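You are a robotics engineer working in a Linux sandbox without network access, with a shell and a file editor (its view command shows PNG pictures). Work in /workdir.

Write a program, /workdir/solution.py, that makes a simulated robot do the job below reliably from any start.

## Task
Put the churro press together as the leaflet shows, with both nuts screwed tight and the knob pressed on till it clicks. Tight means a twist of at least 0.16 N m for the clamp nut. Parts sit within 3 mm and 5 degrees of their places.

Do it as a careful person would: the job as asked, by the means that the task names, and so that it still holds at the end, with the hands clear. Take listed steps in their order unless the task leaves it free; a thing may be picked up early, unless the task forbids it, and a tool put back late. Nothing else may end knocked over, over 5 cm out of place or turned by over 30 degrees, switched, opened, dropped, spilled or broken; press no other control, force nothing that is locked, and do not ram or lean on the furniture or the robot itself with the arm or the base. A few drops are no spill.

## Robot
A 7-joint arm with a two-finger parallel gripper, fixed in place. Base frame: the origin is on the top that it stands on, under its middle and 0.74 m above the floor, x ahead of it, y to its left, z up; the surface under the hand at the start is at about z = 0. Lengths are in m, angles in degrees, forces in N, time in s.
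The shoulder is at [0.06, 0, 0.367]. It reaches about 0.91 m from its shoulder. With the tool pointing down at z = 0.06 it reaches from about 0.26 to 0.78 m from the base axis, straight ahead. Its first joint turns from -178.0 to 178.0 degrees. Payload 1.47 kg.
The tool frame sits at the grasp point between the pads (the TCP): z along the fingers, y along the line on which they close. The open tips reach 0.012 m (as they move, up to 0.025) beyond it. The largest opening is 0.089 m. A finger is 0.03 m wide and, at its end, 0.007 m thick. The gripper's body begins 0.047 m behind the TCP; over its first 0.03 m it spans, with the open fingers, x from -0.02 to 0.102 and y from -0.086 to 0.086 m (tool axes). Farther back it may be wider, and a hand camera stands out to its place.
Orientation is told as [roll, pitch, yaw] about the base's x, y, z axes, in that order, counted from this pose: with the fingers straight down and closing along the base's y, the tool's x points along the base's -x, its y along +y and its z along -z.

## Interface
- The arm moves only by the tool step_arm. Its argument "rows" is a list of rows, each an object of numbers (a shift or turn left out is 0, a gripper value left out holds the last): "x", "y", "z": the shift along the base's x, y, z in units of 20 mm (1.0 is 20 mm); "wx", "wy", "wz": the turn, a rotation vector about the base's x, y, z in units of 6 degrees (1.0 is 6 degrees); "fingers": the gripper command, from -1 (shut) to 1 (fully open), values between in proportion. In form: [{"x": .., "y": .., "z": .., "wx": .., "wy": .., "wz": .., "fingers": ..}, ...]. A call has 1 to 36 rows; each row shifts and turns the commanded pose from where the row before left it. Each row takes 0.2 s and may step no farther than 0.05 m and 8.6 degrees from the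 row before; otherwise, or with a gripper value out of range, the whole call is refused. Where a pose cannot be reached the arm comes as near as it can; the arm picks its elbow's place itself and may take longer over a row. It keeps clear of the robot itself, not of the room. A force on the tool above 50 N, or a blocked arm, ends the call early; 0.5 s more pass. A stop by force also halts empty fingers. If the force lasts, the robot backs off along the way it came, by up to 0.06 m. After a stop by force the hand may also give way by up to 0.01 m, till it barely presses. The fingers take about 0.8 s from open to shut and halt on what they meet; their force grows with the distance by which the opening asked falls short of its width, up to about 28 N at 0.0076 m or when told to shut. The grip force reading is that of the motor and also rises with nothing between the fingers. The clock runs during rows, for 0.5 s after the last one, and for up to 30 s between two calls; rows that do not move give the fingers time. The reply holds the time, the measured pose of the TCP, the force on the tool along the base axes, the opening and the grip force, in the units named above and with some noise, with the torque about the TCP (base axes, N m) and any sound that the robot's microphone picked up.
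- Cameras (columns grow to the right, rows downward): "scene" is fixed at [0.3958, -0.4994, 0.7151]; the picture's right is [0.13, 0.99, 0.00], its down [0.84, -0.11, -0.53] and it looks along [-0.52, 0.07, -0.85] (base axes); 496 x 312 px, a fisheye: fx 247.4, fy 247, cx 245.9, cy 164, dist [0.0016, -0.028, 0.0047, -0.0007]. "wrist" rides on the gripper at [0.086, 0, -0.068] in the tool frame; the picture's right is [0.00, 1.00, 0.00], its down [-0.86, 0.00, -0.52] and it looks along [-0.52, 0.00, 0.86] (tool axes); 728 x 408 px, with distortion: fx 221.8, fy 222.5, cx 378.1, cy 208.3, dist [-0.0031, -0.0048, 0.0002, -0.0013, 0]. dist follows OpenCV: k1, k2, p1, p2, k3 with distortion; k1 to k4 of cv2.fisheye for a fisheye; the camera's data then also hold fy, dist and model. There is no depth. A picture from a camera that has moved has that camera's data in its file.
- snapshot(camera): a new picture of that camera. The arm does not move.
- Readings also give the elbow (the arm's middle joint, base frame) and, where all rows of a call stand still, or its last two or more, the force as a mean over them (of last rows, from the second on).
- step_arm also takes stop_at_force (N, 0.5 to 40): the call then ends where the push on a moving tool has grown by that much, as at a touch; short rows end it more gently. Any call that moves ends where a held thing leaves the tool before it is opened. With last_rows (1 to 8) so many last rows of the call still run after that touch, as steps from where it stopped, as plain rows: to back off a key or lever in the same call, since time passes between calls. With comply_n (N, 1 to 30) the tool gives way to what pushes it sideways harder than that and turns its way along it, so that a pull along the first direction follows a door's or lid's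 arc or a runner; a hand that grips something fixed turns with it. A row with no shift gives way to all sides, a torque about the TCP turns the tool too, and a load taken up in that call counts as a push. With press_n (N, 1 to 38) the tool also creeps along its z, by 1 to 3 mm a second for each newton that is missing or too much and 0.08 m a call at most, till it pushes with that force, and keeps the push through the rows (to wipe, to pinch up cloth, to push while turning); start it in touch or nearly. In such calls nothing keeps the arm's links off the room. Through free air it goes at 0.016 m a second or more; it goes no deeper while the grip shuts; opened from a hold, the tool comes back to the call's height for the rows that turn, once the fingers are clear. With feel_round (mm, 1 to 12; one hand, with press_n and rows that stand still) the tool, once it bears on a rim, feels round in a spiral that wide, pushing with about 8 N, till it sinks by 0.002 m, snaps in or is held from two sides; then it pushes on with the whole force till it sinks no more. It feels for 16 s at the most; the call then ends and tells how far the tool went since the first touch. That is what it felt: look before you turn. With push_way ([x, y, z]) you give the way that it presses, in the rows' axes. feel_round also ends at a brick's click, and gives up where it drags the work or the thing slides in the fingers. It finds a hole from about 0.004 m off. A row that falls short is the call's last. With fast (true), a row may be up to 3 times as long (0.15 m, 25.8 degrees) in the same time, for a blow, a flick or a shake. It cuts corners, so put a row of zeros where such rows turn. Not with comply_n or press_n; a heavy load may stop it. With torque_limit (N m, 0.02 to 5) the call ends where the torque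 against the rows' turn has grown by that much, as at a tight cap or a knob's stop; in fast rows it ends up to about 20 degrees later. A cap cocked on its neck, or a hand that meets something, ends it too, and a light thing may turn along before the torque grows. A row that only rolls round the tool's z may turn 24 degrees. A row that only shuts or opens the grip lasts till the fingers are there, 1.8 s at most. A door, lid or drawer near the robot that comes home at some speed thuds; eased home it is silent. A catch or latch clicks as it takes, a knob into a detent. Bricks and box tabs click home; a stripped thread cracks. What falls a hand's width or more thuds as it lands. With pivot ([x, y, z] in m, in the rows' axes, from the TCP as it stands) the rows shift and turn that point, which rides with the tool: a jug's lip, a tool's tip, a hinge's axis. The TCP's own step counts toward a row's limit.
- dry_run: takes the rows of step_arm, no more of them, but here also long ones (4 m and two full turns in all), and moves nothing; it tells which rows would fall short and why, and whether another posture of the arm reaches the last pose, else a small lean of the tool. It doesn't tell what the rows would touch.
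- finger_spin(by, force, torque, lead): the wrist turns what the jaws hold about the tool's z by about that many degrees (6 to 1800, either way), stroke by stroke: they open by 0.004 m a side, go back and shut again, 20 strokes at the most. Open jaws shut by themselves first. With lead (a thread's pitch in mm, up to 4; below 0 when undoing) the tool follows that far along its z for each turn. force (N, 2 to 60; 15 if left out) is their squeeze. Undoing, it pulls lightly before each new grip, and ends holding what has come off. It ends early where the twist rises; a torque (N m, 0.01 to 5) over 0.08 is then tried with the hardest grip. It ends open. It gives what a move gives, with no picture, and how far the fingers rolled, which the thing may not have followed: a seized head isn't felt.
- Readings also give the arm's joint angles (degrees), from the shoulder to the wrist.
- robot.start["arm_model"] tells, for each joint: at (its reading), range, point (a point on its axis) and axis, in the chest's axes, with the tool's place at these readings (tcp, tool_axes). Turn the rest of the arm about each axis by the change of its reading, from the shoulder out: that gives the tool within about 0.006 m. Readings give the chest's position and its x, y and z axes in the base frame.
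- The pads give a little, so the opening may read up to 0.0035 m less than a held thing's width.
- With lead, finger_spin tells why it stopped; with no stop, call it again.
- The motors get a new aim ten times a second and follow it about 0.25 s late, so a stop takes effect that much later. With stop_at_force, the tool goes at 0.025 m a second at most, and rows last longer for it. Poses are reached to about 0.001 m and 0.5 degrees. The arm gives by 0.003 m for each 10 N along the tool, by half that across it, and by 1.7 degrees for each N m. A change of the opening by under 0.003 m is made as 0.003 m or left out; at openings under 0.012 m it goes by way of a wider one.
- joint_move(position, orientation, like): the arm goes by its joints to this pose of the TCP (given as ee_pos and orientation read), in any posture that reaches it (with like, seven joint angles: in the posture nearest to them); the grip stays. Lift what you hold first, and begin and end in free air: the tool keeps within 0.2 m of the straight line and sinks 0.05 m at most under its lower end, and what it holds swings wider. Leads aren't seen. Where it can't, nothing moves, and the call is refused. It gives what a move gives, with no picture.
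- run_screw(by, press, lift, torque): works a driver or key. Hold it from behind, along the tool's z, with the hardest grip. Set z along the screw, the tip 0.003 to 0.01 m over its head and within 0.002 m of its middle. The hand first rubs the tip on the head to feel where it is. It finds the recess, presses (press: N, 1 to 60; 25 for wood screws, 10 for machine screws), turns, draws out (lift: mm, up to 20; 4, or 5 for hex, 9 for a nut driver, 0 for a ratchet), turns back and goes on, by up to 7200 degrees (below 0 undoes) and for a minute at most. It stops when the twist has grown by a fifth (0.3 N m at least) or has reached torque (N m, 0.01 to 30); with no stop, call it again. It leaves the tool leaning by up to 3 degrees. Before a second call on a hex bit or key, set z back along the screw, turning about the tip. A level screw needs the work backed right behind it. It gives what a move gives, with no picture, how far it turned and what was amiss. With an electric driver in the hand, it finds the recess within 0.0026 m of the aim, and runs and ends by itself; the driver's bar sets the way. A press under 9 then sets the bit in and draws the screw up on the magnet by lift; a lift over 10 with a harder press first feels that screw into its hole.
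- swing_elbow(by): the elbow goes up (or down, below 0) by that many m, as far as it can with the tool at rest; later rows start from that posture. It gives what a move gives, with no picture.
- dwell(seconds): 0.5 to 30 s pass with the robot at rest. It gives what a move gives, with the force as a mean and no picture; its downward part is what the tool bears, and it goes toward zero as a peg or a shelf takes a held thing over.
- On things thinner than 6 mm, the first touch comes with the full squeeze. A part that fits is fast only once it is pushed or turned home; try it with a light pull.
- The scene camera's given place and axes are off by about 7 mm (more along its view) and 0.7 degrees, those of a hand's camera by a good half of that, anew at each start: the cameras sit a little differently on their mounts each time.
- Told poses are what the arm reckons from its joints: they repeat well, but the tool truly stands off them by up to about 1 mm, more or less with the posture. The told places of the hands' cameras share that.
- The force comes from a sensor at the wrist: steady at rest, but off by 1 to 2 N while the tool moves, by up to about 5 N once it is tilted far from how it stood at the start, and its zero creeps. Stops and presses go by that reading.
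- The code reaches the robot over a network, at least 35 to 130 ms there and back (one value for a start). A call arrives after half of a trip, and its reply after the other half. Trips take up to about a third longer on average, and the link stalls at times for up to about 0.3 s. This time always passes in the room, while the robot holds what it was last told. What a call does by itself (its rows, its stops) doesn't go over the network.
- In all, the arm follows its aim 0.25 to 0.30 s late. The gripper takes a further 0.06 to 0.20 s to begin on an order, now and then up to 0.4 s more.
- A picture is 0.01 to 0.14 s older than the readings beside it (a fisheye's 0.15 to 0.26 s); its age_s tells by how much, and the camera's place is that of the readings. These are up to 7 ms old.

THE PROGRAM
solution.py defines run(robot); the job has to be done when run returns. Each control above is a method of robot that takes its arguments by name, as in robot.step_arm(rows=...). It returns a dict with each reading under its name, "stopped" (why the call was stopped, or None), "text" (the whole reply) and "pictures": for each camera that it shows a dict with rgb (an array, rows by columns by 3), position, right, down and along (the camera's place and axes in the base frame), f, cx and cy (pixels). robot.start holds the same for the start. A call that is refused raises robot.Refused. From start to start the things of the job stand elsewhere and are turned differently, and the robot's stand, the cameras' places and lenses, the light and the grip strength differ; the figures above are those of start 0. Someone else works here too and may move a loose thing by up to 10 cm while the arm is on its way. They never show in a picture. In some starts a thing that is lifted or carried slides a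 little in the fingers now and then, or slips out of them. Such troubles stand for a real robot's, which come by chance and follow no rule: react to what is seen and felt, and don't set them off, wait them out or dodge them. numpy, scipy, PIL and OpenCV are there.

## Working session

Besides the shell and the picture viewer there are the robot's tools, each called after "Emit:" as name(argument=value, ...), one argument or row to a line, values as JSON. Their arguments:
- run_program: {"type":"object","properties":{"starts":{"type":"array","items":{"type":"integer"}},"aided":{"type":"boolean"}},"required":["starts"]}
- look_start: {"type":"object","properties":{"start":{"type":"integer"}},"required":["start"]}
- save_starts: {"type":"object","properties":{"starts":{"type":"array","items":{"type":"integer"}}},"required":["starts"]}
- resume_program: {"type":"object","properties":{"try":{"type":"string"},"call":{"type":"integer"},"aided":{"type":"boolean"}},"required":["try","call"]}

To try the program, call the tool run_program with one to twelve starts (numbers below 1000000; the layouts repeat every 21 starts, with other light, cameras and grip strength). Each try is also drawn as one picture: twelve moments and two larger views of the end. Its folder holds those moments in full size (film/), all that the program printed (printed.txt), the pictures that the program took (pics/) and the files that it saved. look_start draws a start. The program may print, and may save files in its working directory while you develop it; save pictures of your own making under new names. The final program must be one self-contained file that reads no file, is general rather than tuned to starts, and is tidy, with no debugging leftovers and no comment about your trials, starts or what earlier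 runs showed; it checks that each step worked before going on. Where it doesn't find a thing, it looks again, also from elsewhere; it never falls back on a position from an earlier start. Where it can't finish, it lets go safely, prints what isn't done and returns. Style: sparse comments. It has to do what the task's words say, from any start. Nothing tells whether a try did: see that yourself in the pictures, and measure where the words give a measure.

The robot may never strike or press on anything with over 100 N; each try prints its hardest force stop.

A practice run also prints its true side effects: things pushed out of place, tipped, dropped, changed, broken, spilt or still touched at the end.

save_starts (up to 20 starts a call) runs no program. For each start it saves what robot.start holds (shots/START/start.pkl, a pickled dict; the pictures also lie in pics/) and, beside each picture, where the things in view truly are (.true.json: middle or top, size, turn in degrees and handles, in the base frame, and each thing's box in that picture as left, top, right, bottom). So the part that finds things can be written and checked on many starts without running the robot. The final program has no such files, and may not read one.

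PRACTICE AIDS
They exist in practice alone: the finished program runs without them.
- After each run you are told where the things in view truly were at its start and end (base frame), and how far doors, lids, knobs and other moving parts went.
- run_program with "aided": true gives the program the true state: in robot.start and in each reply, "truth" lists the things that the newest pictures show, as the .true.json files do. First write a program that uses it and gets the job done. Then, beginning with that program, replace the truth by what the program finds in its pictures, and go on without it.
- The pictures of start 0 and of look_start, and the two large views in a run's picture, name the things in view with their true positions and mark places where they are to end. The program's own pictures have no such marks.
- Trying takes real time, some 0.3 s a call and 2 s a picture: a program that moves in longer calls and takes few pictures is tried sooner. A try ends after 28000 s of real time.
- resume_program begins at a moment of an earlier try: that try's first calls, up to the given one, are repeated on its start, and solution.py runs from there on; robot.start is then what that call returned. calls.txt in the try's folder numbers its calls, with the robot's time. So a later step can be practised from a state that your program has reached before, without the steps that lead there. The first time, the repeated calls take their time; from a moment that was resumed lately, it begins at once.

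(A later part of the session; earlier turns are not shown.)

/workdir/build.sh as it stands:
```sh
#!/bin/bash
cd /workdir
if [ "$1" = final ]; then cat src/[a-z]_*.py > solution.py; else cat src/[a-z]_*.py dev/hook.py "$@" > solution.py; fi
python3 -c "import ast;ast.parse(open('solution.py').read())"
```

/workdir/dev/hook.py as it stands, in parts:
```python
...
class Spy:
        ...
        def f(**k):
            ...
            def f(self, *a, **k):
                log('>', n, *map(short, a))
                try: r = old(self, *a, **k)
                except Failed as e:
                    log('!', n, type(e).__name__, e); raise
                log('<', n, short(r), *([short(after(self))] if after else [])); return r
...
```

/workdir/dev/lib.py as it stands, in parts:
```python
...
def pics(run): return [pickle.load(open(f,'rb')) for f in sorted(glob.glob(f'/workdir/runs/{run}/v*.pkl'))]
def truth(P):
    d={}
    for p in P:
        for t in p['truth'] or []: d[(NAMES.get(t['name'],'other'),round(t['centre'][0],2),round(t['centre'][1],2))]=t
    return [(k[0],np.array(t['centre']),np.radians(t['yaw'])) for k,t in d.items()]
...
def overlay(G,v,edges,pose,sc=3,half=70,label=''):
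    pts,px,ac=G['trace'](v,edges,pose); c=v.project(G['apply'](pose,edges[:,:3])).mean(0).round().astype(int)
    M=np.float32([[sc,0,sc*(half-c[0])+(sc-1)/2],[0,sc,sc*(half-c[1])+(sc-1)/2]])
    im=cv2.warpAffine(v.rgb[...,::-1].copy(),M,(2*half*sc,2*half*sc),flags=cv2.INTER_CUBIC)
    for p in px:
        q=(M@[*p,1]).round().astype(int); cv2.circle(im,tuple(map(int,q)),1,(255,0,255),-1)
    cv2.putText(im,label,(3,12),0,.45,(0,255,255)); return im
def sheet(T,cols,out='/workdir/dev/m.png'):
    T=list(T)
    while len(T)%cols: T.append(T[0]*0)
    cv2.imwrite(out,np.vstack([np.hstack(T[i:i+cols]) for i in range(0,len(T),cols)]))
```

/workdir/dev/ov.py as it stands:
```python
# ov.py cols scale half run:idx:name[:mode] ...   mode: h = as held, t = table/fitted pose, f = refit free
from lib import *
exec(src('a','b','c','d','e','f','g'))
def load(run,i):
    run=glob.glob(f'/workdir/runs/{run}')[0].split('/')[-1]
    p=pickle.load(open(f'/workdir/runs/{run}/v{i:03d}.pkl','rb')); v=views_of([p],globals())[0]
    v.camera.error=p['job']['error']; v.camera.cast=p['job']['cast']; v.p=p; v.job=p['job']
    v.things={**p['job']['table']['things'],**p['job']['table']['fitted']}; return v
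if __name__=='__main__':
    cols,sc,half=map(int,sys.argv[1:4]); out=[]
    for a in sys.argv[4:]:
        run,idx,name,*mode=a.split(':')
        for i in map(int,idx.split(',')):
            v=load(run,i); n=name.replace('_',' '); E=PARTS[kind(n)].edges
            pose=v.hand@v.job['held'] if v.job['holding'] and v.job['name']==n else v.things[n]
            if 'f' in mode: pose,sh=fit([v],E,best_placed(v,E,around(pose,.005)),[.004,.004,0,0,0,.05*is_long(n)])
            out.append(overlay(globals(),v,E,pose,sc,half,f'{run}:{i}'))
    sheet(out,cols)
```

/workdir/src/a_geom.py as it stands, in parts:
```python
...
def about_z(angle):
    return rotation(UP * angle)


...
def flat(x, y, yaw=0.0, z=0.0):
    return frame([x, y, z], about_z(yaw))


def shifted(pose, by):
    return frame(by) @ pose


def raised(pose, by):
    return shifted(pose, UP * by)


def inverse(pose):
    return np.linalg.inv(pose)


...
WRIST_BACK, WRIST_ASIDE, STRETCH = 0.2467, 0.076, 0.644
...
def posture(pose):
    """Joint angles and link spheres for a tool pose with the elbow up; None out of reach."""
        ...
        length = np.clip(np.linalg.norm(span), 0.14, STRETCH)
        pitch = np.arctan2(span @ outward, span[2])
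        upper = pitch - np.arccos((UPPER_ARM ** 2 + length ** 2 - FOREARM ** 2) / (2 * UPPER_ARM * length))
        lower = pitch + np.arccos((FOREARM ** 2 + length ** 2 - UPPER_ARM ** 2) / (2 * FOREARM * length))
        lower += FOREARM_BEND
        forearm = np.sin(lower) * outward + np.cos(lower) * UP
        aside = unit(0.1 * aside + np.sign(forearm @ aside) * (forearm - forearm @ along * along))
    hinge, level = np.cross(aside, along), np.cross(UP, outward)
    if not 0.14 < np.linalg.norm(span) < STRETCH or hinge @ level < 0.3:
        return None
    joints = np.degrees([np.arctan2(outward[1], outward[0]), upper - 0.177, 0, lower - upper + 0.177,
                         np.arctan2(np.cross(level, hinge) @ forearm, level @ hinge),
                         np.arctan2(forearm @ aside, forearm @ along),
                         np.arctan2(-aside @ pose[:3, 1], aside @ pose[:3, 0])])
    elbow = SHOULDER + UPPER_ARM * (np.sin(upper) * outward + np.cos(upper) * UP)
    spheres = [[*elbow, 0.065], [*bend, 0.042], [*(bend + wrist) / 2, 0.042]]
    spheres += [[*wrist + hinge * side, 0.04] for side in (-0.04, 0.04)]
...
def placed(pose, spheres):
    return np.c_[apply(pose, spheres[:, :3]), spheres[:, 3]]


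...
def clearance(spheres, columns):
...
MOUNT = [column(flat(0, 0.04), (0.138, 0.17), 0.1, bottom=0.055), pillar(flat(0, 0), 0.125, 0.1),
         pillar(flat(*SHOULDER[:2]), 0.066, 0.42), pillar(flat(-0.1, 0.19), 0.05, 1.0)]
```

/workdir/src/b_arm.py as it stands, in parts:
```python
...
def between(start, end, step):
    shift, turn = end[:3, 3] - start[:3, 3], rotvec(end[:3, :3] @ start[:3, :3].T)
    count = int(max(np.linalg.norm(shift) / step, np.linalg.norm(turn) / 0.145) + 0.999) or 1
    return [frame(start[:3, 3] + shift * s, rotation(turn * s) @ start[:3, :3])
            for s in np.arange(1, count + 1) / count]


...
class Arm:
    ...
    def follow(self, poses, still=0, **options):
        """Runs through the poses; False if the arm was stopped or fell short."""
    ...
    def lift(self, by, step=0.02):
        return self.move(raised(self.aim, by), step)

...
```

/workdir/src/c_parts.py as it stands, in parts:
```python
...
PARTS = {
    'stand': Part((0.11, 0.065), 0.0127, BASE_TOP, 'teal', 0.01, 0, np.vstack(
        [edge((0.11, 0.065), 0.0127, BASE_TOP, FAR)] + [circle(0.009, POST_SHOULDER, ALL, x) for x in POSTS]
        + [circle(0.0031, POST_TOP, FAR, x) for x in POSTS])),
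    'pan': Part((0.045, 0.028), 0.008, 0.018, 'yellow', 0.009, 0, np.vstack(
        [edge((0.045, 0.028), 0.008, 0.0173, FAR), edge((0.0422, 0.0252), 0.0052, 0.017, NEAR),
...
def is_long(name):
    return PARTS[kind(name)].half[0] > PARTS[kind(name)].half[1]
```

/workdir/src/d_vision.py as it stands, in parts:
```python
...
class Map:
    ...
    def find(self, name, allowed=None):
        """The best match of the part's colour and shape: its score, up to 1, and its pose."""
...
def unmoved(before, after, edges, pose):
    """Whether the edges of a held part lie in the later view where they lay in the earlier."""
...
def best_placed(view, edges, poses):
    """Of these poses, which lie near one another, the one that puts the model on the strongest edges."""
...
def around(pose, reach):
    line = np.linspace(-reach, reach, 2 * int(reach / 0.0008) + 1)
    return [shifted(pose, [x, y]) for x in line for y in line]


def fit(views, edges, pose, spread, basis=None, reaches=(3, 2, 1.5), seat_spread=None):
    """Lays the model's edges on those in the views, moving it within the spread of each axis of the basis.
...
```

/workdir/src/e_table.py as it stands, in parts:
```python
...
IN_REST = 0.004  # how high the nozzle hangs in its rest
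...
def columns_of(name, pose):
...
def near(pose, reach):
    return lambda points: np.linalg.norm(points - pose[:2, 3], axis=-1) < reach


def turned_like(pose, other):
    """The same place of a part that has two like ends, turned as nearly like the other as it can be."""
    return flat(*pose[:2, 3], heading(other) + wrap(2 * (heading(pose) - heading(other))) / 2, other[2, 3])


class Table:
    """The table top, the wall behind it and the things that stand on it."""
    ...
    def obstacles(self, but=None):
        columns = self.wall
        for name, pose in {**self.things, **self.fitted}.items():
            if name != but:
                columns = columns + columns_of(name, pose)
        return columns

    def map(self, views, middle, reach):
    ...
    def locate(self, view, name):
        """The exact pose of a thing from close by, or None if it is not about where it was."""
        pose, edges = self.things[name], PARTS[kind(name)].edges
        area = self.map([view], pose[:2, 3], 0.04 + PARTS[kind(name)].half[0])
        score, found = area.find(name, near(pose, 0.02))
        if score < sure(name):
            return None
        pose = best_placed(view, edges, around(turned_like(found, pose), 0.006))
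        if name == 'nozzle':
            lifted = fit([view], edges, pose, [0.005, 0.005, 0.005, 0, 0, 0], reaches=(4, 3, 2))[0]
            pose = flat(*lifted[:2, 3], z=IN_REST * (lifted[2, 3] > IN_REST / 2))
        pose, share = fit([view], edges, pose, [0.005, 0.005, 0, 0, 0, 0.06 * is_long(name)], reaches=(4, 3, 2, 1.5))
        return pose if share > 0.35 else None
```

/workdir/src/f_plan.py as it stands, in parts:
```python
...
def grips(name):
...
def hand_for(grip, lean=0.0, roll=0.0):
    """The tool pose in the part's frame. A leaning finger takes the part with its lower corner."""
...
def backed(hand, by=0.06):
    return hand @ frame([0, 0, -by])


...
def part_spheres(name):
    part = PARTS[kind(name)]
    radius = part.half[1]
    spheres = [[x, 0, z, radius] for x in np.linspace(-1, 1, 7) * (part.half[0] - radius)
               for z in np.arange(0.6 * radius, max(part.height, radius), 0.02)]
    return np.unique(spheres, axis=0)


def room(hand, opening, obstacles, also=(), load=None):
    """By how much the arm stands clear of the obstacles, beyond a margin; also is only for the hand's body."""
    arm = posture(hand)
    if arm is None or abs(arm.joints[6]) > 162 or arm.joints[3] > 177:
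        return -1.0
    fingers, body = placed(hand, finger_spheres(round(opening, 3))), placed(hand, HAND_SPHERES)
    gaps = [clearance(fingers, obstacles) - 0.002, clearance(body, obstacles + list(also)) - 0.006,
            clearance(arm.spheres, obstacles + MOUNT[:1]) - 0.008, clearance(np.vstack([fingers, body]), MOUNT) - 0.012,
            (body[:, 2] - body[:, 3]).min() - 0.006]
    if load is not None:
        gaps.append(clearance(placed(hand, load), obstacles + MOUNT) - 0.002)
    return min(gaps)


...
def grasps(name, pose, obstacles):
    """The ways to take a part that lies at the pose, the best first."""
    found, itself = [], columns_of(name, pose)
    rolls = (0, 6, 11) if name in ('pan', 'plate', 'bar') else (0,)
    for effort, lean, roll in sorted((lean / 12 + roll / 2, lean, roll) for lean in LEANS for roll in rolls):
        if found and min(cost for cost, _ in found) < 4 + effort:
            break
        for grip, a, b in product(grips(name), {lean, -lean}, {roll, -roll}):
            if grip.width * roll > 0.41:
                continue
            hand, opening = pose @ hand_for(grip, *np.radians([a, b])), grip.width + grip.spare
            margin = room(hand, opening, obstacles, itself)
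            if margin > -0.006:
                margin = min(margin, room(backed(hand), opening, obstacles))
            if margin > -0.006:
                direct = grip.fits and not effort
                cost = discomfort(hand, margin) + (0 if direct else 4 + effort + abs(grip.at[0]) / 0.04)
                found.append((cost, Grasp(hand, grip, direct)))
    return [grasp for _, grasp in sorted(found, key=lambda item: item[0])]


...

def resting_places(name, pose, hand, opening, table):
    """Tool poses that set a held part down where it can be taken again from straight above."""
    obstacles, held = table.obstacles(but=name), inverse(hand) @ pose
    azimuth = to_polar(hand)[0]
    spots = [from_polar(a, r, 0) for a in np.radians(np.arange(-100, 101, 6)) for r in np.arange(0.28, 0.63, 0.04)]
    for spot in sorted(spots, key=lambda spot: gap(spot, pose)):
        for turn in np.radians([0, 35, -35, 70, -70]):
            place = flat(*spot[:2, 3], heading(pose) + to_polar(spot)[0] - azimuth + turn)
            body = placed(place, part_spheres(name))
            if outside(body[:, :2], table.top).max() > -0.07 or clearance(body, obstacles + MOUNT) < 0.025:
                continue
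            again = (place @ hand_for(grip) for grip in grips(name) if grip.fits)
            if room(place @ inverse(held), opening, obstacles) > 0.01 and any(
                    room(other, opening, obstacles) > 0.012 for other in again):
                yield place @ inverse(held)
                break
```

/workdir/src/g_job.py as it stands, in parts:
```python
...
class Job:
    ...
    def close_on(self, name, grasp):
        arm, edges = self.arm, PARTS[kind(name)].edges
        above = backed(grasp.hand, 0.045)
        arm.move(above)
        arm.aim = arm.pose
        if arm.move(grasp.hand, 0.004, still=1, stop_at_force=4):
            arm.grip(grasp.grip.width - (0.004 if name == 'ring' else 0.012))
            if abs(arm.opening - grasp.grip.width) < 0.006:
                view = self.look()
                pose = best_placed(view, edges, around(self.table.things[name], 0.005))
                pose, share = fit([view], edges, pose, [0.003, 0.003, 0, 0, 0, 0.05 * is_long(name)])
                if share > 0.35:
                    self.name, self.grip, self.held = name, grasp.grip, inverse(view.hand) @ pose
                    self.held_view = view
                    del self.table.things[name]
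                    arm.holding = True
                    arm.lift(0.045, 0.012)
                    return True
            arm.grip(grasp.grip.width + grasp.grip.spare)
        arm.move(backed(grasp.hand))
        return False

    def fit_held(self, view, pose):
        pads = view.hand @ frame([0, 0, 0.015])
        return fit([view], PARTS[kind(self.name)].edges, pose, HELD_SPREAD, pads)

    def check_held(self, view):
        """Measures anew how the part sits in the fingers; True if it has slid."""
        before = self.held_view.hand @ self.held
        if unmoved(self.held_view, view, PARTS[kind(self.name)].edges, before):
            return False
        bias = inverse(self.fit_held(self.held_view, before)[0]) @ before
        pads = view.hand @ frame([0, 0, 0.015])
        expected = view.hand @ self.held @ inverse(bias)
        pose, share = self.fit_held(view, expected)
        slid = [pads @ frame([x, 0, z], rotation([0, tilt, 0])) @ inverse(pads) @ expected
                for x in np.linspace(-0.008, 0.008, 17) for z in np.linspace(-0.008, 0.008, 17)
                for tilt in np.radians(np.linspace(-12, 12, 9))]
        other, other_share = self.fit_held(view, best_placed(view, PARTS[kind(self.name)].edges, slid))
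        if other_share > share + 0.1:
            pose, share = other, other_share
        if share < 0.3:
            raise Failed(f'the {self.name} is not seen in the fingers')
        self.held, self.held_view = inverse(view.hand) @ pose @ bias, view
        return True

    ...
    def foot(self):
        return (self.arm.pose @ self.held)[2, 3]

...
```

View /workdir/dev/w0.png

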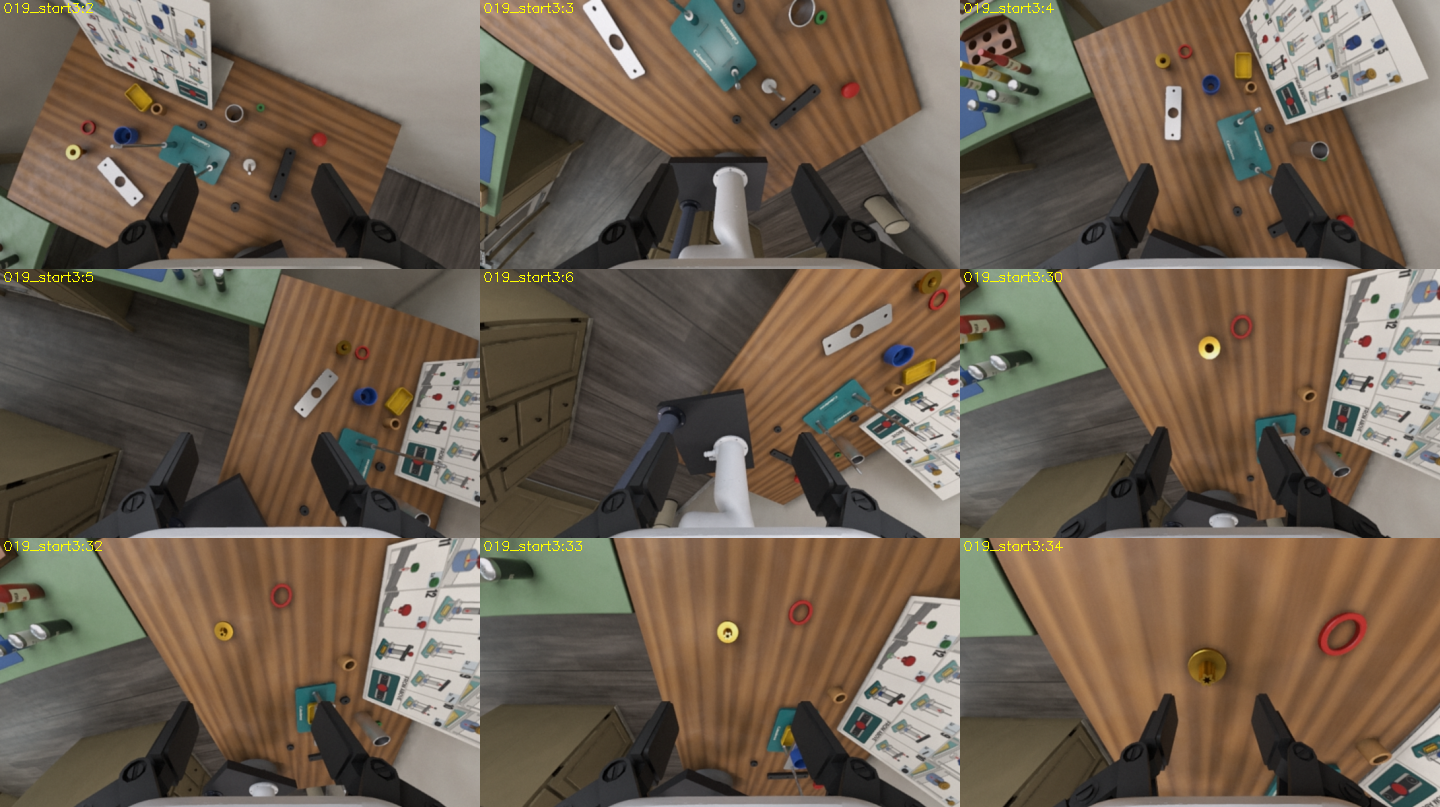

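```bash
cd /workdir/dev; cat > t10.py <<'E'
from ov import *
v=load('019_start9',26); T=Table(); T.__dict__.update(v.job['table'])
pose=T.things['holder']; print(pose[:3,3])
area=T.map([v],pose[:2,3],0.07); s,f=area.find('holder',near(pose,0.02)); print(s,f[:3,3])
E_=PARTS['holder'].edges
p=best_placed(v,E_,around(f,0.006)); p2,sh=fit([v],E_,p,[0.005,0.005,0,0,0,0],reaches=(4,3,2,1.5)); print(p[:3,3],p2[:3,3],sh)
print([t for t in truth([v.p]) if t[0]=='holder'])
sheet([overlay(globals(),v,E_,q,3,80) for q in (f,p,p2)],3)
E
python3 t10.py
```

```text
[0.1885 0.1845 0.    ]
0.6947203874588013 [0.1725 0.1845 0.    ]
[0.1674 0.1854 0.    ] [0.1668 0.1851 0.    ] 0.1875
[]
```

View /workdir/dev/m.png

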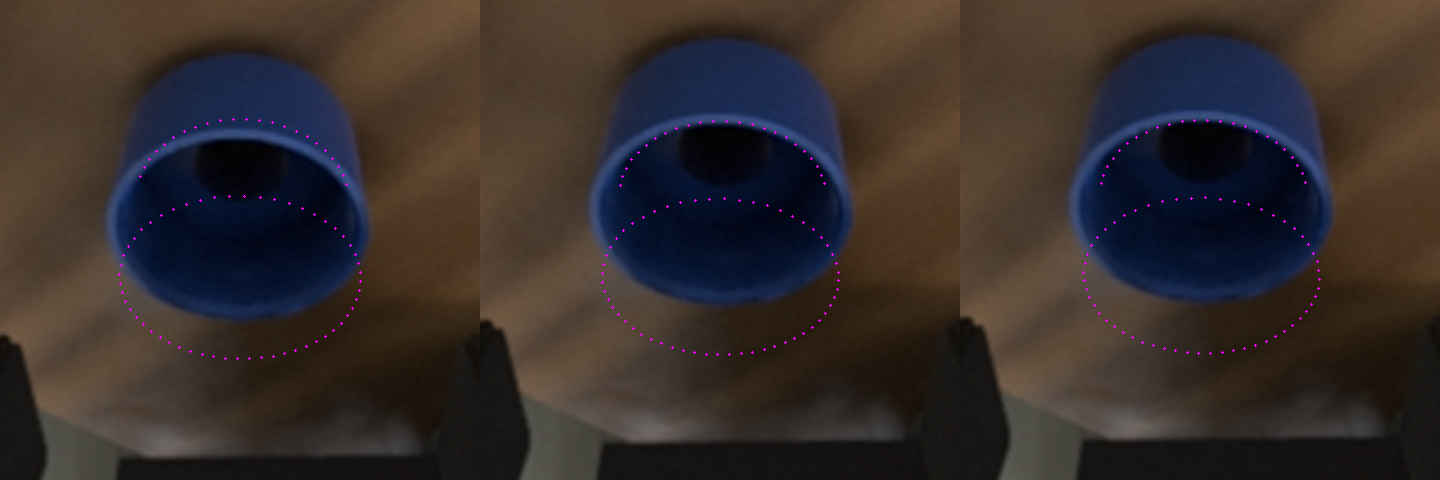

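```bash
cd /workdir; python3 - <<'E'
import re
p='src/e_table.py'; s=open(p).read()
s=s.replace("""        pose = best_placed(view, edges, around(turned_like(found, pose), 0.006))
        if name == 'nozzle':
            lifted = fit([view], edges, pose, [0.005, 0.005, 0.005, 0, 0, 0], reaches=(4, 3, 2))[0]
            pose = flat(*lifted[:2, 3], z=IN_REST * (lifted[2, 3] > IN_REST / 2))
        pose, share = fit([view], edges, pose, [0.005, 0.005, 0, 0, 0, 0.06 * is_long(name)], reaches=(4, 3, 2, 1.5))
        return pose if share > 0.35 else None
""","""        fits = []
        for guess in (pose, turned_like(found, pose)):
            guess = best_placed(view, edges, around(guess, 0.008))
            if name == 'nozzle':
                lifted = fit([view], edges, guess, [0.005, 0.005, 0.005, 0, 0, 0], reaches=(4, 3, 2))[0]
                guess = flat(*lifted[:2, 3], z=IN_REST * (lifted[2, 3] > IN_REST / 2))
            fits.append(fit([view], edges, guess, [0.005, 0.005, 0, 0, 0, 0.06 * is_long(name)], reaches=(4, 3, 2, 1.5)))
        pose, share = max(fits, key=lambda result: result[1])
        return pose if share > 0.35 else None
""")
open(p,'w').write(s)
p='src/f_plan.py'; s=open(p).read()
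s=s.replace("""def resting_places(""","""def way_out(hand, opening, load, obstacles):
    \"\"\"The shortest level shift after which the load can rise past the robot's mount.\"\"\"
    choices = [(0.0, np.zeros(3))]
    for length, angle in product(np.arange(0, 0.1, 0.01), np.radians(np.arange(0, 360, 20))):
        shift = about_z(angle) @ [length, 0, 0]
        if clearance(placed(raised(shifted(hand, shift), 0.05), load), MOUNT) > 0.008:
            margin = min(room(shifted(hand, shift * s), opening, obstacles, load=load) for s in (0.5, 1))
            if not length or margin > 0:
                return shift
            choices.append((1 + margin, shift))
    return max(choices, key=lambda choice: choice[0])[1]


def resting_places(""")
open(p,'w').write(s)
p='src/g_job.py'; s=open(p).read()
s=s.replace("""                    arm.lift(0.045, 0.012)
                    return True
""","""                    self.lift_clear()
                    return True
""")
s=s.replace("""    def fit_held(self""","""    def lift_clear(self):
        arm, load = self.arm, placed(self.held, part_spheres(self.name))
        low = raised(arm.aim, 0.022)
        shift = way_out(low, arm.opening, load, self.table.obstacles())
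        poses = [low, shifted(low, shift), raised(shifted(low, shift), 0.023)]
        arm.follow([pose for a, b in zip([arm.aim] + poses, poses) for pose in between(a, b, 0.012)])

    def fit_held(self""")
open(p,'w').write(s)
E
./build.sh
```

```text
(no output)
```

Emit:
run_program(
  starts=[7,9],
  aided=true,
)

```text
start 7: the program ran to its end; ended at 176 s after 106 calls; force stops 0; side effects: churro cup is still touched; picture: runs/020_start7/film.png
truly, at the start (base frame, m): press stand middle [0.256, 0.1, 0.122], turned 165.0 degrees; drip pan middle [0.219, 0.405, 0.009], turned 129.0 degrees; bridge plate middle [0.063, 0.292, 0.006], turned -72.0 degrees; nozzle holder middle [0.278, 0.521, 0.022], turned -165.0 degrees; star nozzle middle [0.216, 0.281, 0.019], turned -106.0 degrees; seal ring middle [0.357, 0.372, 0.004], turned -164.0 degrees; dough barrel middle [0.444, -0.206, 0.055], turned -102.0 degrees; dough plunger middle [0.354, -0.149, 0.076], turned -14.0 degrees; guide bar middle [0.064, -0.323, 0.007], turned -159.0 degrees; stop collar middle [0.344, -0.062, 0.006], turned -27.0 degrees; clamp nut middle [0.0, -0.174, 0.008], turned 117.0 degrees; palm knob middle [0.321, -0.268, 0.017], turned 124.0 degrees; nozzle rest middle [0.355, 0.29, 0.016], turned 90.0 degrees; churro press leaflet middle [0.543, 0.313, 0.133], turned -89.0 degrees
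truly, at the end (base frame, m): press stand middle [0.256, 0.1, 0.122], turned 165.0 degrees; drip pan middle [0.257, 0.1, 0.024], turned -15.0 degrees; bridge plate middle [0.257, 0.1, 0.081], turned -15.0 degrees; nozzle holder middle [0.278, 0.52, 0.066], turned -165.0 degrees; star nozzle middle [0.216, 0.281, 0.019], turned -106.0 degrees; seal ring middle [0.357, 0.372, 0.004], turned -164.0 degrees; dough barrel middle [0.444, -0.206, 0.055], turned -102.0 degrees; dough plunger middle [0.354, -0.149, 0.076], turned -14.0 degrees; guide bar middle [0.064, -0.323, 0.007], turned -159.0 degrees; stop collar middle [0.344, -0.062, 0.006], turned -27.0 degrees; clamp nut middle [0.073, 0.511, 0.008], turned -152.0 degrees; clamp nut middle [0.0, -0.174, 0.008], turned 117.0 degrees; palm knob middle [0.321, -0.268, 0.017], turned 124.0 degrees; nozzle rest middle [0.355, 0.29, 0.016], turned 90.0 degrees; churro press leaflet middle [0.543, 0.313, 0.133], turned -89.0 degrees
<run_path>.Failed: there is no room to put the holder in

start 9: the program ran to its end; ended at 463 s after 295 calls; force stops 0; side effects: churro plunger is still touched; picture: runs/020_start9/film.png
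truly, at the start (base frame, m): press stand middle [0.51, -0.132, 0.122], turned -48.0 degrees; drip pan middle [0.362, -0.018, 0.009], turned -35.0 degrees; bridge plate middle [0.24, -0.079, 0.006], turned -66.0 degrees; nozzle holder middle [0.191, 0.185, 0.022], turned 144.0 degrees; star nozzle middle [0.594, -0.03, 0.019], turned 74.0 degrees; seal ring middle [0.393, 0.117, 0.004], turned -43.0 degrees; dough barrel middle [0.454, -0.336, 0.055], turned -157.0 degrees; dough plunger middle [0.839, -0.271, 0.076], turned -11.0 degrees; guide bar middle [0.639, -0.461, 0.007], turned -116.0 degrees; stop collar middle [0.633, -0.279, 0.006], turned 22.0 degrees; clamp nut middle [0.415, 0.224, 0.008], turned 118.0 degrees; clamp nut middle [0.762, -0.329, 0.008], turned -53.0 degrees; palm knob middle [0.716, -0.092, 0.017], turned -111.0 degrees; nozzle rest middle [0.47, 0.103, 0.016], turned 135.0 degrees; churro press leaflet middle [0.612, 0.234, 0.133], turned -45.0 degrees
truly, at the end (base frame, m): press stand middle [0.51, -0.132, 0.122], turned -48.0 degrees; drip pan middle [0.51, -0.132, 0.024], turned 132.0 degrees; bridge plate middle [0.509, -0.131, 0.081], turned -48.0 degrees; nozzle holder middle [0.508, -0.131, 0.095], turned 66.0 degrees; dough barrel middle [0.507, -0.131, 0.163], turned -133.0 degrees; dough plunger middle [0.505, -0.129, 0.184], turned 25.0 degrees; guide bar middle [0.639, -0.461, 0.007], turned -116.0 degrees; stop collar middle [0.633, -0.279, 0.006], turned 22.0 degrees; clamp nut middle [0.415, 0.224, 0.008], turned 118.0 degrees; clamp nut middle [0.762, -0.329, 0.008], turned -53.0 degrees; palm knob middle [0.716, -0.092, 0.017], turned -111.0 degrees; nozzle rest middle [0.47, 0.103, 0.016], turned 135.0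 degrees; churro press leaflet middle [0.612, 0.234, 0.133], turned -45.0 degrees
<run_path>.Failed: the plunger is not seen in the fingers
```

```bash
cd /workdir; ./L 020_start9 'put_in nozzle' 200 200 | grep -v -E 'picture|dry|joint' | awk '/> put_in/{p=1} /> fit_part/{p=0} p' | head -120
```

```text
> put_in nozzle 3.665
   #186 step_ 9 t 309.8 [0.5112, -0.1318, 0.2195] [-0.1, -0.1, 162.4] F [0.2, 0.3, -1.6] M [-0.05, 0.03, 0.01] op 0.048 27.2 
   #188 step_ 3 t 312.3 [0.5108, -0.1314, 0.1617] [0.0, 0.0, 161.9] F [-0.1, 0.2, -1.5] M [-0.03, -0.01, 0.01] op 0.048 26.6 
> check_held v46
< check_held False <-0.2 0.3 48.0 h0.0 t0.1>
   #190 step_ 4 t 313.9 [0.5112, -0.1316, 0.1489] [0.0, -0.1, 161.9] F [-0.2, 0.2, -1.4] M [-0.04, -0.03, 0.01] op 0.048 27.1 
> lower <511.2 -131.9 64.0 h-17.9 t0.0> 1 0.09309
   #191 step_ 9 2.5 t 316.2 [0.5119, -0.1319, 0.1402] [0.0, 0.0, 161.9] F [-0.2, -0.1, 0.2] M [-0.03, -0.01, 0.01] op 0.048 26.6 ["stop 9: FORCE"]
< lower False <511.6 -132.1 92.2 h-18.1 t0.1>
   #192 step_ 1 t 317.0 [0.511, -0.131, 0.1406] [0.0, -0.1, 162.0] F [-0.1, 0.1, -1.3] M [-0.02, -0.02, 0.0] op 0.048 26.9 
   #193 step_ 1 t 318.3 [0.5118, -0.1313, 0.1411] [0.1, 0.2, 162.2] F [-0.1, 0.4, -0.1] M [-0.06, -0.03, 0.0] op 0.0624 0.0 
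   #194 step_ 3 t 319.5 [0.5118, -0.1317, 0.1614] [0.1, 0.2, 162.2] F [-0.1, 0.1, 0.1] M [-0.02, -0.03, 0.0] op 0.0624 0.1 
< put_in None
> verify nozzle
   #195 step_ 1 t 320.4 [0.5118, -0.1317, 0.161] [0.1, 0.2, 162.2] F [-0.2, 0.1, 0.0] M [-0.01, -0.04, 0.0] op 0.0624 0.0 
   #196 step_ 2 t 321.4 [0.5114, -0.1314, 0.2009] [0.1, 0.2, 162.2] F [-0.3, -0.1, -0.5] M [0.01, -0.05, 0.01] op 0.0624 0.1 
< verify (<512.5 -132.6 64.0 h-17.9 t0.0> 0.5876)
< fit_part None
> put_in ring 3.403
   #210 step_ 14 t 340.6 [0.5108, -0.1311, 0.2797] [0.1, 0.6, 162.4] F [-0.2, 0.3, -0.3] M [-0.04, -0.03, 0.01] op 0.0492 17.0 
   #212 step_ 4 t 343.2 [0.5107, -0.1314, 0.1674] [-0.2, 0.2, 161.9] F [-0.3, 0.2, -0.4] M [-0.04, -0.06, 0.01] op 0.0492 16.6 
> check_held v51
< check_held False <0.3 0.6 24.4 h15.0 t0.4>
   #214 step_ 4 t 344.8 [0.5108, -0.131, 0.1543] [-0.2, 0.2, 161.9] F [-0.2, 0.2, -0.1] M [-0.03, -0.04, 0.01] op 0.0492 16.4 
> lower <511.2 -131.9 101.0 h-32.9 t0.0> 1 0.1165
   #215 step_ 10 2.5 t 347.3 [0.5107, -0.1311, 0.1402] [-0.2, 0.3, 162.4] F [0.0, 0.2, 0.7] M [-0.05, -0.02, 0.01] op 0.0492 16.9 ["stop 10: FORCE"]
< lower False <511.0 -131.7 115.8 h-32.6 t0.0>
   #216 step_ 1 t 348.2 [0.5107, -0.1311, 0.1402] [-0.2, 0.3, 162.4] F [-0.1, 0.3, 0.6] M [-0.06, -0.02, 0.01] op 0.0492 16.3 
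   #217 step_ 1 t 349.2 [0.5107, -0.1311, 0.1401] [-0.2, 0.2, 162.4] F [-0.1, 0.2, -0.1] M [-0.04, -0.01, 0.01] op 0.0615 0.0 
   #218 step_ 3 t 350.4 [0.511, -0.1317, 0.1612] [-0.2, 0.3, 162.4] F [-0.2, 0.3, -0.4] M [-0.05, -0.03, 0.0] op 0.0615 0.1 
< put_in None
> verify ring
   #219 step_ 1 t 351.3 [0.5109, -0.1316, 0.1608] [-0.2, 0.3, 162.4] F [-0.3, 0.3, -0.3] M [-0.05, -0.04, 0.01] op 0.0615 0.0 
   #220 step_ 2 t 352.3 [0.5106, -0.1318, 0.2005] [-0.2, 0.3, 162.4] F [-0.3, 0.2, 0.0] M [-0.03, -0.05, 0.01] op 0.0615 0.1 
< verify (<511.8 -132.4 101.0 h-32.9 t0.0> 0.6283)
< fit_part None
> put_in barrel 4.451
   #234 step_ 11 t 369.5 [0.5116, -0.1313, 0.2793] [0.1, 0.5, 161.9] F [-0.2, 0.3, -1.3] M [-0.05, -0.04, 0.02] op 0.0507 27.9 
   #235 step_ 2 t 370.6 [0.5116, -0.1312, 0.2475] [0.1, 0.5, 161.9] F [-0.3, 0.4, -1.2] M [-0.07, -0.06, 0.01] op 0.0507 27.5 
> check_held v56
< check_held False <-1.1 0.8 105.3 h-44.9 t0.3>
   #237 step_ 4 t 372.1 [0.5118, -0.1308, 0.2341] [0.1, 0.4, 161.9] F [-0.2, 0.3, -1.2] M [-0.05, -0.04, 0.02] op 0.0507 27.9 
> lower <511.2 -131.9 109.0 h27.1 t0.0> 0.118 0.109
   #238 step_ 19 2.5 t 376.6 [0.512, -0.1319, 0.2134] [0.2, 0.4, 162.4] F [0.1, 0.4, 0.3] M [-0.06, -0.02, 0.01] op 0.0507 27.6 ["stop 19: FORCE"]
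< lower False <511.3 -132.9 108.1 h27.3 t0.2>
> check_held v57
< check_held False <-1.1 0.8 105.3 h-44.9 t0.3>
   #240 step_ 1 t 377.6 [0.5117, -0.1319, 0.2137] [0.1, 0.4, 162.4] F [0.0, 0.3, -1.0] M [-0.04, -0.03, 0.01] op 0.0507 28.0 
   #241 step_ 1 t 378.6 [0.5118, -0.1319, 0.2139] [0.1, 0.4, 162.4] F [-0.2, 0.3, 0.2] M [-0.05, -0.04, 0.01] op 0.0633 0.0 
   #242 step_ 3 t 379.9 [0.5112, -0.1315, 0.234] [0.1, 0.4, 162.4] F [0.0, 0.5, -0.3] M [-0.08, -0.01, 0.01] op 0.0633 0.0 
< put_in None
> verify barrel
   #243 step_ 1 t 380.7 [0.5113, -0.1316, 0.2338] [0.1, 0.4, 162.4] F [-0.1, 0.5, -0.1] M [-0.08, -0.02, 0.01] op 0.0633 0.1 
   #244 step_ 2 t 381.8 [0.5121, -0.1315, 0.2742] [0.1, 0.5, 162.4] F [-0.5, 0.3, 0.1] M [-0.05, -0.09, 0.01] op 0.0633 0.0 
< verify (<511.5 -132.4 109.0 h27.1 t0.0> 0.9038)
< fit_part None
> put_in plunger 4.189
   #277 step_ 13 t 425.4 [0.5097, -0.1317, 0.4286] [-0.1, 0.0, 162.0] F [-0.2, 0.4, -0.7] M [-0.06, -0.04, 0.0] op 0.0099 27.5 
   #278 step_ 2 t 426.4 [0.5106, -0.1321, 0.3937] [-0.1, 0.0, 161.9] F [-0.3, 0.6, -0.7] M [-0.09, -0.05, 0.01] op 0.0099 28.7 
> check_held v65
< check_held False <0.6 0.2 150.6 h-30.1 t0.1>
   #280 step_ 4 t 428.0 [0.5105, -0.1321, 0.3805] [-0.1, 0.0, 161.9] F [-0.2, 0.3, -0.6] M [-0.04, -0.04, 0.01] op 0.0099 27.6 
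> lower <511.5 -132.4 109.0 h12.1 t0.0> 0.219 0.109
   #281 step_ 36 2.5 t 435.9 [0.5107, -0.1318, 0.2653] [0.2, 0.2, 162.4] F [-0.2, 0.7, -0.6] M [-0.11, -0.05, 0.01] op 0.0099 28.0 
   #282 step_ 8 2.5 t 438.4 [0.5114, -0.1316, 0.2584] [0.2, 0.3, 162.4] F [-0.3, 0.6, 0.6] M [-0.09, -0.07, 0.01] op 0.0099 27.7 ["stop 8: FORCE"]
< lower False <512.5 -132.7 107.8 h12.5 t0.3>
> check_held v66
  fit_held <0.0 0.2 152.0 h-30.1 t0.2> 0.71
  fit_held <1.8 0.6 151.1 h-30.1 t0.9> 0.26
  fit_held <19.9 0.5 145.1 h-30.2 t5.5> 0.39
< check_held True <20.3 0.5 143.6 h-30.2 t5.6>
   #284 step_ 2 t 439.6 [0.5057, -0.1309, 0.264] [-0.2, -5.7, 161.9] F [1.2, -0.6, -0.3] M [-0.14, -0.32, 0.01] op 0.0096 27.6 
> lower <511.5 -132.4 109.0 h12.1 t0.0> 0.219 0.109
   #285 step_ 9 2.5 t 440.9 [0.5061, -0.1309, 0.2585] [-0.2, -6.0, 161.9] F [0.8, -0.4, 0.1] M [-0.09, -0.22, 0.01] op 0.0096 27.3 ["stop 4: FORCE"]
< lower False <511.1 -132.5 113.5 h11.9 t0.4>
> check_held v67
  fit_held <20.3 0.6 143.6 h-30.2 t5.5> 0.37
  fit_held <21.4 0.1 143.4 h-30.3 t5.9> 0.35
  fit_held <41.7 1.3 131.2 h-30.8 t15.4> 0.44
< check_held True <21.5 0.0 143.4 h-30.3 t6.0>
   #287 step_ 2 t 442.2 [0.5051, -0.1295, 0.2621] [0.2, -5.9, 161.9] F [1.1, -0.3, -1.2] M [-0.16, -0.23, 0.01] op 0.0096 27.7 
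> lower <511.5 -132.4 109.0 h12.1 t0.0> 0.219 0.109
   #288 step_ 9 2.5 t 443.4 [0.5054, -0.1296, 0.2586] [0.2, -6.1, 161.8] F [0.4, -0.2, 0.2] M [-0.08, -0.15, 0.01] op 0.0096 28.2 ["stop 3: FORCE"]
< lower False <511.1 -132.0 113.7 h12.0 t0.2>
> check_held v68
  fit_held <21.5 -0.1 143.0 h-30.3 t5.9> 0.37
  fit_held <22.7 -0.1 142.4 h-30.3 t6.7> 0.37
  fit_held <41.3 0.3 133.3 h-30.6 t12.2> 0.29
< check_held True <22.7 -0.0 142.8 h-30.3 t6.8>
   #290 step_ 2 t 444.6 [0.5061, -0.131, 0.2624] [0.1, -6.5, 161.9] F [0.5, 0.3, -0.6] M [-0.05, -0.2, 0.0] op 0.0096 27.8 
> lower <511.5 -132.4 109.0 h12.1 t0.0> 0.219 0.109
   #291 step_ 9 2.5 t 445.9 [0.5063, -0.1307, 0.2585] [0.1, -6.6, 161.9] F [-0.1, 0.2, 0.2] M [-0.03, -0.14, 0.0] op 0.0096 27.9 ["stop 3: FORCE"]
< lower False <512.1 -132.8 114.0 h12.0 t0.2>
> check_held v69
< check_held False <22.7 -0.0 142.8 h-30.3 t6.8>
```

View /workdir/runs/020_start9/film.png

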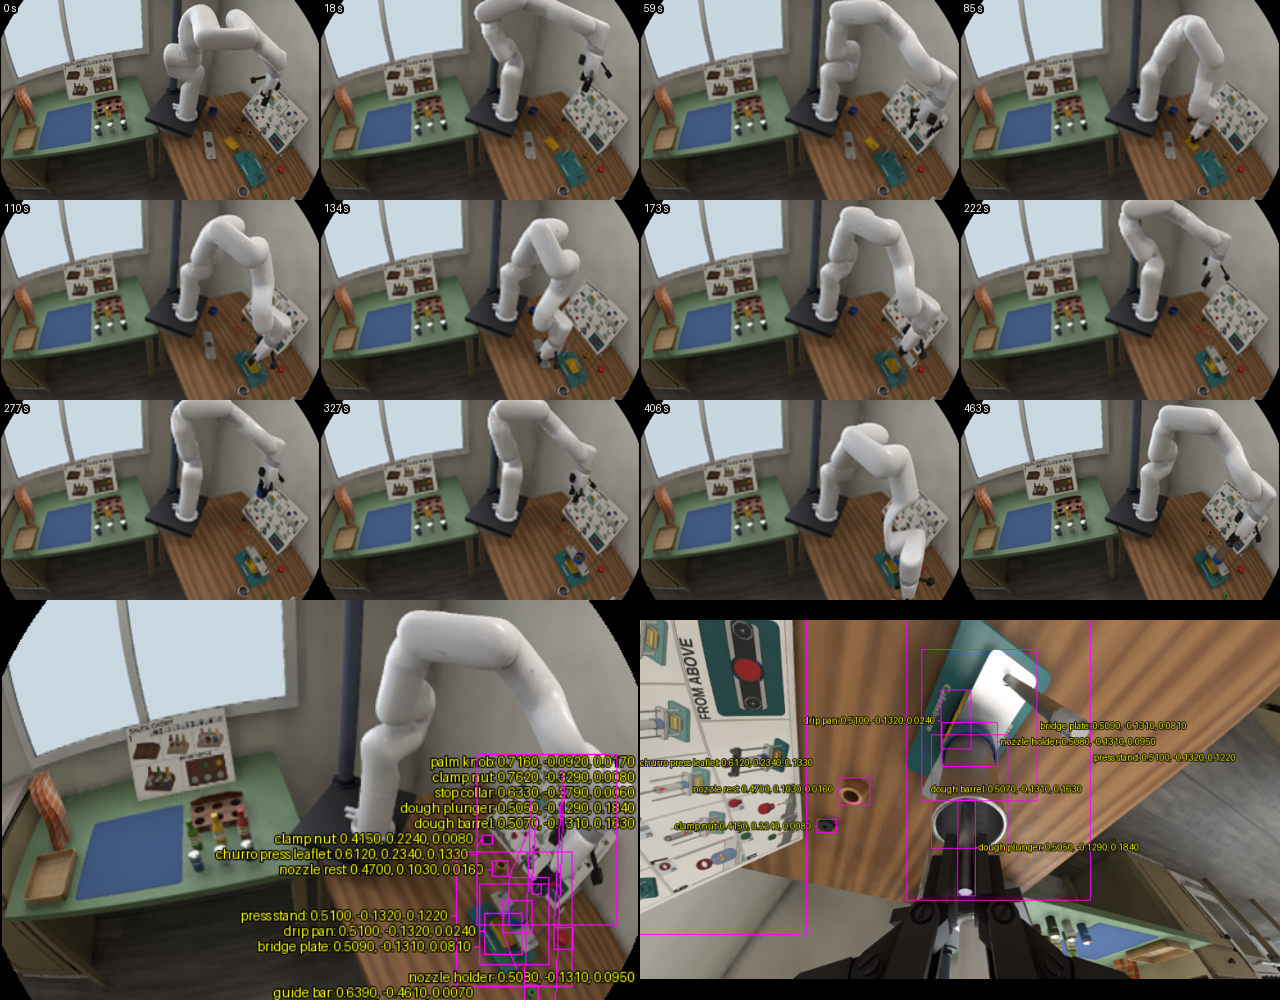

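```bash
cd /workdir/dev; ls ../runs/020_start7/v*.pkl | tail -1; cat > t11.py <<'E'
from ov import *
import glob
n=len(glob.glob('/workdir/runs/020_start7/v*.pkl'))-1
v=load('020_start7',n); T=Table(); T.__dict__.update(v.job['table'])
held=inverse(hand_for(grips('holder')[0])); st=T.things['stand']
obst=T.wall+columns_of('stand',st)
for turn in range(0,360,15):
    hand=st@flat(0,0,np.radians(turn),0.0735)@inverse(held)
    r=[room(raised(hand,u),0.071,obst) for u in np.arange(0,.21,.04)]
    p=posture(hand)
    print(turn,np.round(r,3),p and p.joints.round())
E
python3 t11.py
```

```text
../runs/020_start7/v026.pkl
0 [-1.    -1.     0.001  0.037  0.062  0.062] [  27.  -19.    0.  179.    0.   20. -139.]
15 [-1.    -1.     0.009  0.04   0.04   0.04 ] [  27.  -19.    0.  179.    0.   20. -154.]
30 [-1. -1. -1. -1. -1. -1.] [  27.  -19.    0.  179.    0.   20. -169.]
45 [-1. -1. -1. -1. -1. -1.] [ 27. -19.   0. 179.   0.  20. 176.]
60 [-1.    -1.     0.019  0.026  0.031  0.031] [ 27. -19.   0. 179.   0.  20. 161.]
75 [-1.    -1.     0.005  0.021  0.033  0.05 ] [ 27. -19.   0. 179.   0.  20. 146.]
90 [-1.    -1.    -0.001  0.02   0.035  0.064] [ 27. -19.   0. 179.   0.  20. 131.]
105 [-1.    -1.     0.005  0.021  0.033  0.063] [ 27. -19.   0. 179.   0.  20. 116.]
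120 [-1.    -1.     0.019  0.026  0.035  0.064] [ 27. -19.   0. 179.   0.  20. 101.]
135 [-1.    -1.     0.03   0.035  0.041  0.064] [ 27. -19.   0. 179.   0.  20.  86.]
150 [-1.    -1.     0.025  0.046  0.049  0.068] [ 27. -19.   0. 179.   0.  20.  71.]
165 [-1.    -1.     0.009  0.041  0.059  0.077] [ 27. -19.   0. 179.   0.  20.  56.]
180 [-1.    -1.     0.001  0.037  0.069  0.088] [ 27. -19.   0. 179.   0.  20.  41.]
195 [-1.    -1.     0.009  0.041  0.059  0.08 ] [ 27. -19.   0. 179.   0.  20.  26.]
210 [-1.    -1.     0.025  0.046  0.049  0.073] [ 27. -19.   0. 179.   0.  20.  11.]
225 [-1.    -1.     0.03   0.035  0.041  0.067] [ 27. -19.   0. 179.   0.  20.  -4.]
240 [-1.    -1.     0.019  0.026  0.035  0.064] [ 27. -19.   0. 179.   0.  20. -19.]
255 [-1.    -1.     0.005  0.021  0.033  0.063] [ 27. -19.   0. 179.   0.  20. -34.]
270 [-1.    -1.    -0.001  0.02   0.035  0.064] [ 27. -19.   0. 179.   0.  20. -49.]
285 [-1.    -1.     0.005  0.021  0.033  0.063] [ 27. -19.   0. 179.   0.  20. -64.]
300 [-1.    -1.     0.019  0.026  0.035  0.064] [ 27. -19.   0. 179.   0.  20. -79.]
315 [-1.    -1.     0.03   0.035  0.041  0.064] [ 27. -19.   0. 179.   0.  20. -94.]
330 [-1.    -1.     0.025  0.046  0.049  0.068] [  27.  -19.    0.  179.    0.   20. -109.]
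345 [-1.    -1.     0.009  0.041  0.059  0.077] [  27.  -19.    0.  179.    0.   20. -124.]
```

```bash
cd /workdir/dev; ls ../shots | tr '\n' ' '; python3 - <<'E'
import pickle,glob,json,numpy as np
s=pickle.load(open(glob.glob('/workdir/shots/*/start.pkl')[0],'rb'))
for j in s['arm_model']['joints'] if 'joints' in s['arm_model'] else [s['arm_model']]: print(j)
from lib import *
seen={}
for r in sorted(glob.glob('/workdir/runs/0[01][09]_start*')):
    P=pics(r.split('/')[-1])[:8]
    for n,c,y in truth(P):
        if n=='stand': seen[int(r.split('start')[1])%21]=(c[:2].round(3),round(np.hypot(c[0]-.06,c[1]),3),round(np.degrees(y)))
for k in sorted(seen): print(k,seen[k])
E
grep -n "J \[" ../runs/020_start7/log.txt | sed -E 's/.*t [0-9.]+ (\[[^]]*\]).*J (\[[^]]*\]).*/\1 \2/' | awk -F'[ ,]+' '$7>172' | head
```

```text
0 1 10 11 12 13 14 15 16 17 18 19 2 3 4 5 6 7 8 9 {'at': [-23.58, 4.76, -2.38, 119.49, 0.31, 55.69, 153.87], 'range': [[-175.0, 175.0], [-116.0, 118.0], [-175.0, 175.0], [-3.0, 181.0], [-175.0, 175.0], [-95.0, 178.0], [-175.0, 175.0]], 'point': [[0.06, 0.0, 0.0], [0.06, 0.0, 0.0], [0.0823, -0.0097, 0.292], [0.1293, -0.0326, 0.2877], [0.4229, -0.176, 0.159], [0.4229, -0.176, 0.159], [0.4913, -0.2095, 0.0621]], 'axis': [[0.0, 0.0, 1.0], [0.4, 0.9165, 0.0], [0.076, -0.0332, 0.9966], [0.4376, 0.8992, -0.0034], [0.7424, -0.3635, -0.5627], [0.4404, 0.8978, 0.001], [0.0015, 0.0004, -1.0]], 'slides': [False, False, False, False, False, False, False], 'tcp': [0.4915, -0.2094, -0.0877], 'tool_axes': [[-1.0, -0.0001, -0.0015], [-0.0001, 1.0, 0.0004], [0.0015, 0.0004, -1.0]]}
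0 (array([ 0.278, -0.367]), np.float64(0.427), 69)
1 (array([0.408, 0.029]), np.float64(0.349), -133)
2 (array([ 0.503, -0.044]), np.float64(0.445), 138)
3 (array([0.478, 0.041]), np.float64(0.42), -139)
4 (array([0.506, 0.167]), np.float64(0.476), -58)
5 (array([ 0.305, -0.16 ]), np.float64(0.293), -90)
6 (array([0.302, 0.233]), np.float64(0.336), -92)
7 (array([0.256, 0.1  ]), np.float64(0.22), 165)
8 (array([ 0.284, -0.351]), np.float64(0.416), -85)
9 (array([ 0.51 , -0.132]), np.float64(0.469), -48)
12 (array([0.445, 0.091]), np.float64(0.396), -141)
13 (array([ 0.47 , -0.129]), np.float64(0.43), -33)
14 (array([ 0.268, -0.135]), np.float64(0.248), -97)
15 (array([ 0.222, -0.116]), np.float64(0.199), -105)
16 (array([ 0.321, -0.305]), np.float64(0.401), -156)
17 (array([ 0.504, -0.14 ]), np.float64(0.466), 134)
18 (array([ 0.539, -0.092]), np.float64(0.488), 49)
19 (array([ 0.341, -0.35 ]), np.float64(0.449), -151)
[0.2639, 0.1251, 0.0765] [29, 1, 2, 175, -1, 4, 47]
[0.2633, 0.1254, 0.0634] [32, 6, 0, 174, 2, -1, 45]
[0.2637, 0.1256, 0.0667] [26, 5, 5, 174, 2, 1, 44]
[0.2637, 0.1255, 0.0667] [26, 5, 5, 174, 2, 1, 44]
[0.2636, 0.1253, 0.1076] [26, -10, 8, 175, 7, 15, 41]
[0.2606, 0.1223, 0.2066] [33, -44, 4, 175, -4, 45, -127]
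[0.2601, 0.1225, 0.2083] [33, -47, 6, 177, -5, 44, -125]
[0.2598, 0.1227, 0.1028] [6, -12, 26, 180, -23, 4, -110]
[0.2598, 0.1227, 0.1035] [7, -12, 25, 180, -22, 5, -111]
[0.2599, 0.1226, 0.103] [6, -12, 26, 180, -23, 4, -110]
```

```bash
cd /workdir; python3 - <<'E'
p='src/a_geom.py'; s=open(p).read()
s=s.replace("if not 0.14 < np.linalg.norm(span) < STRETCH or hinge @ level < 0.3:","if not 0.09 < np.linalg.norm(span) < STRETCH or hinge @ level < 0.3:")
open(p,'w').write(s)
p='src/f_plan.py'; s=open(p).read()
s=s.replace("if arm is None or abs(arm.joints[6]) > 162 or arm.joints[3] > 177:","if arm is None or abs(arm.joints[6]) > 162:")
s=s.replace("""            if margin > -0.006:
                margin = min(margin, room(backed(hand), opening, obstacles))
""","""            if margin > -0.006:
                margin = min(margin, room(backed(hand), opening, obstacles), 177 - posture(hand).joints[3])
""")
open(p,'w').write(s)
p='src/g_job.py'; s=open(p).read()
s=s.replace("""        before = self.held_view.hand @ self.held
        if unmoved(""","""        before = self.held_view.hand @ self.held
        if self.name == 'plunger' and self.foot() < 0.215 or unmoved(""")
open(p,'w').write(s)
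E
./build.sh
```

```text
(no output)
```

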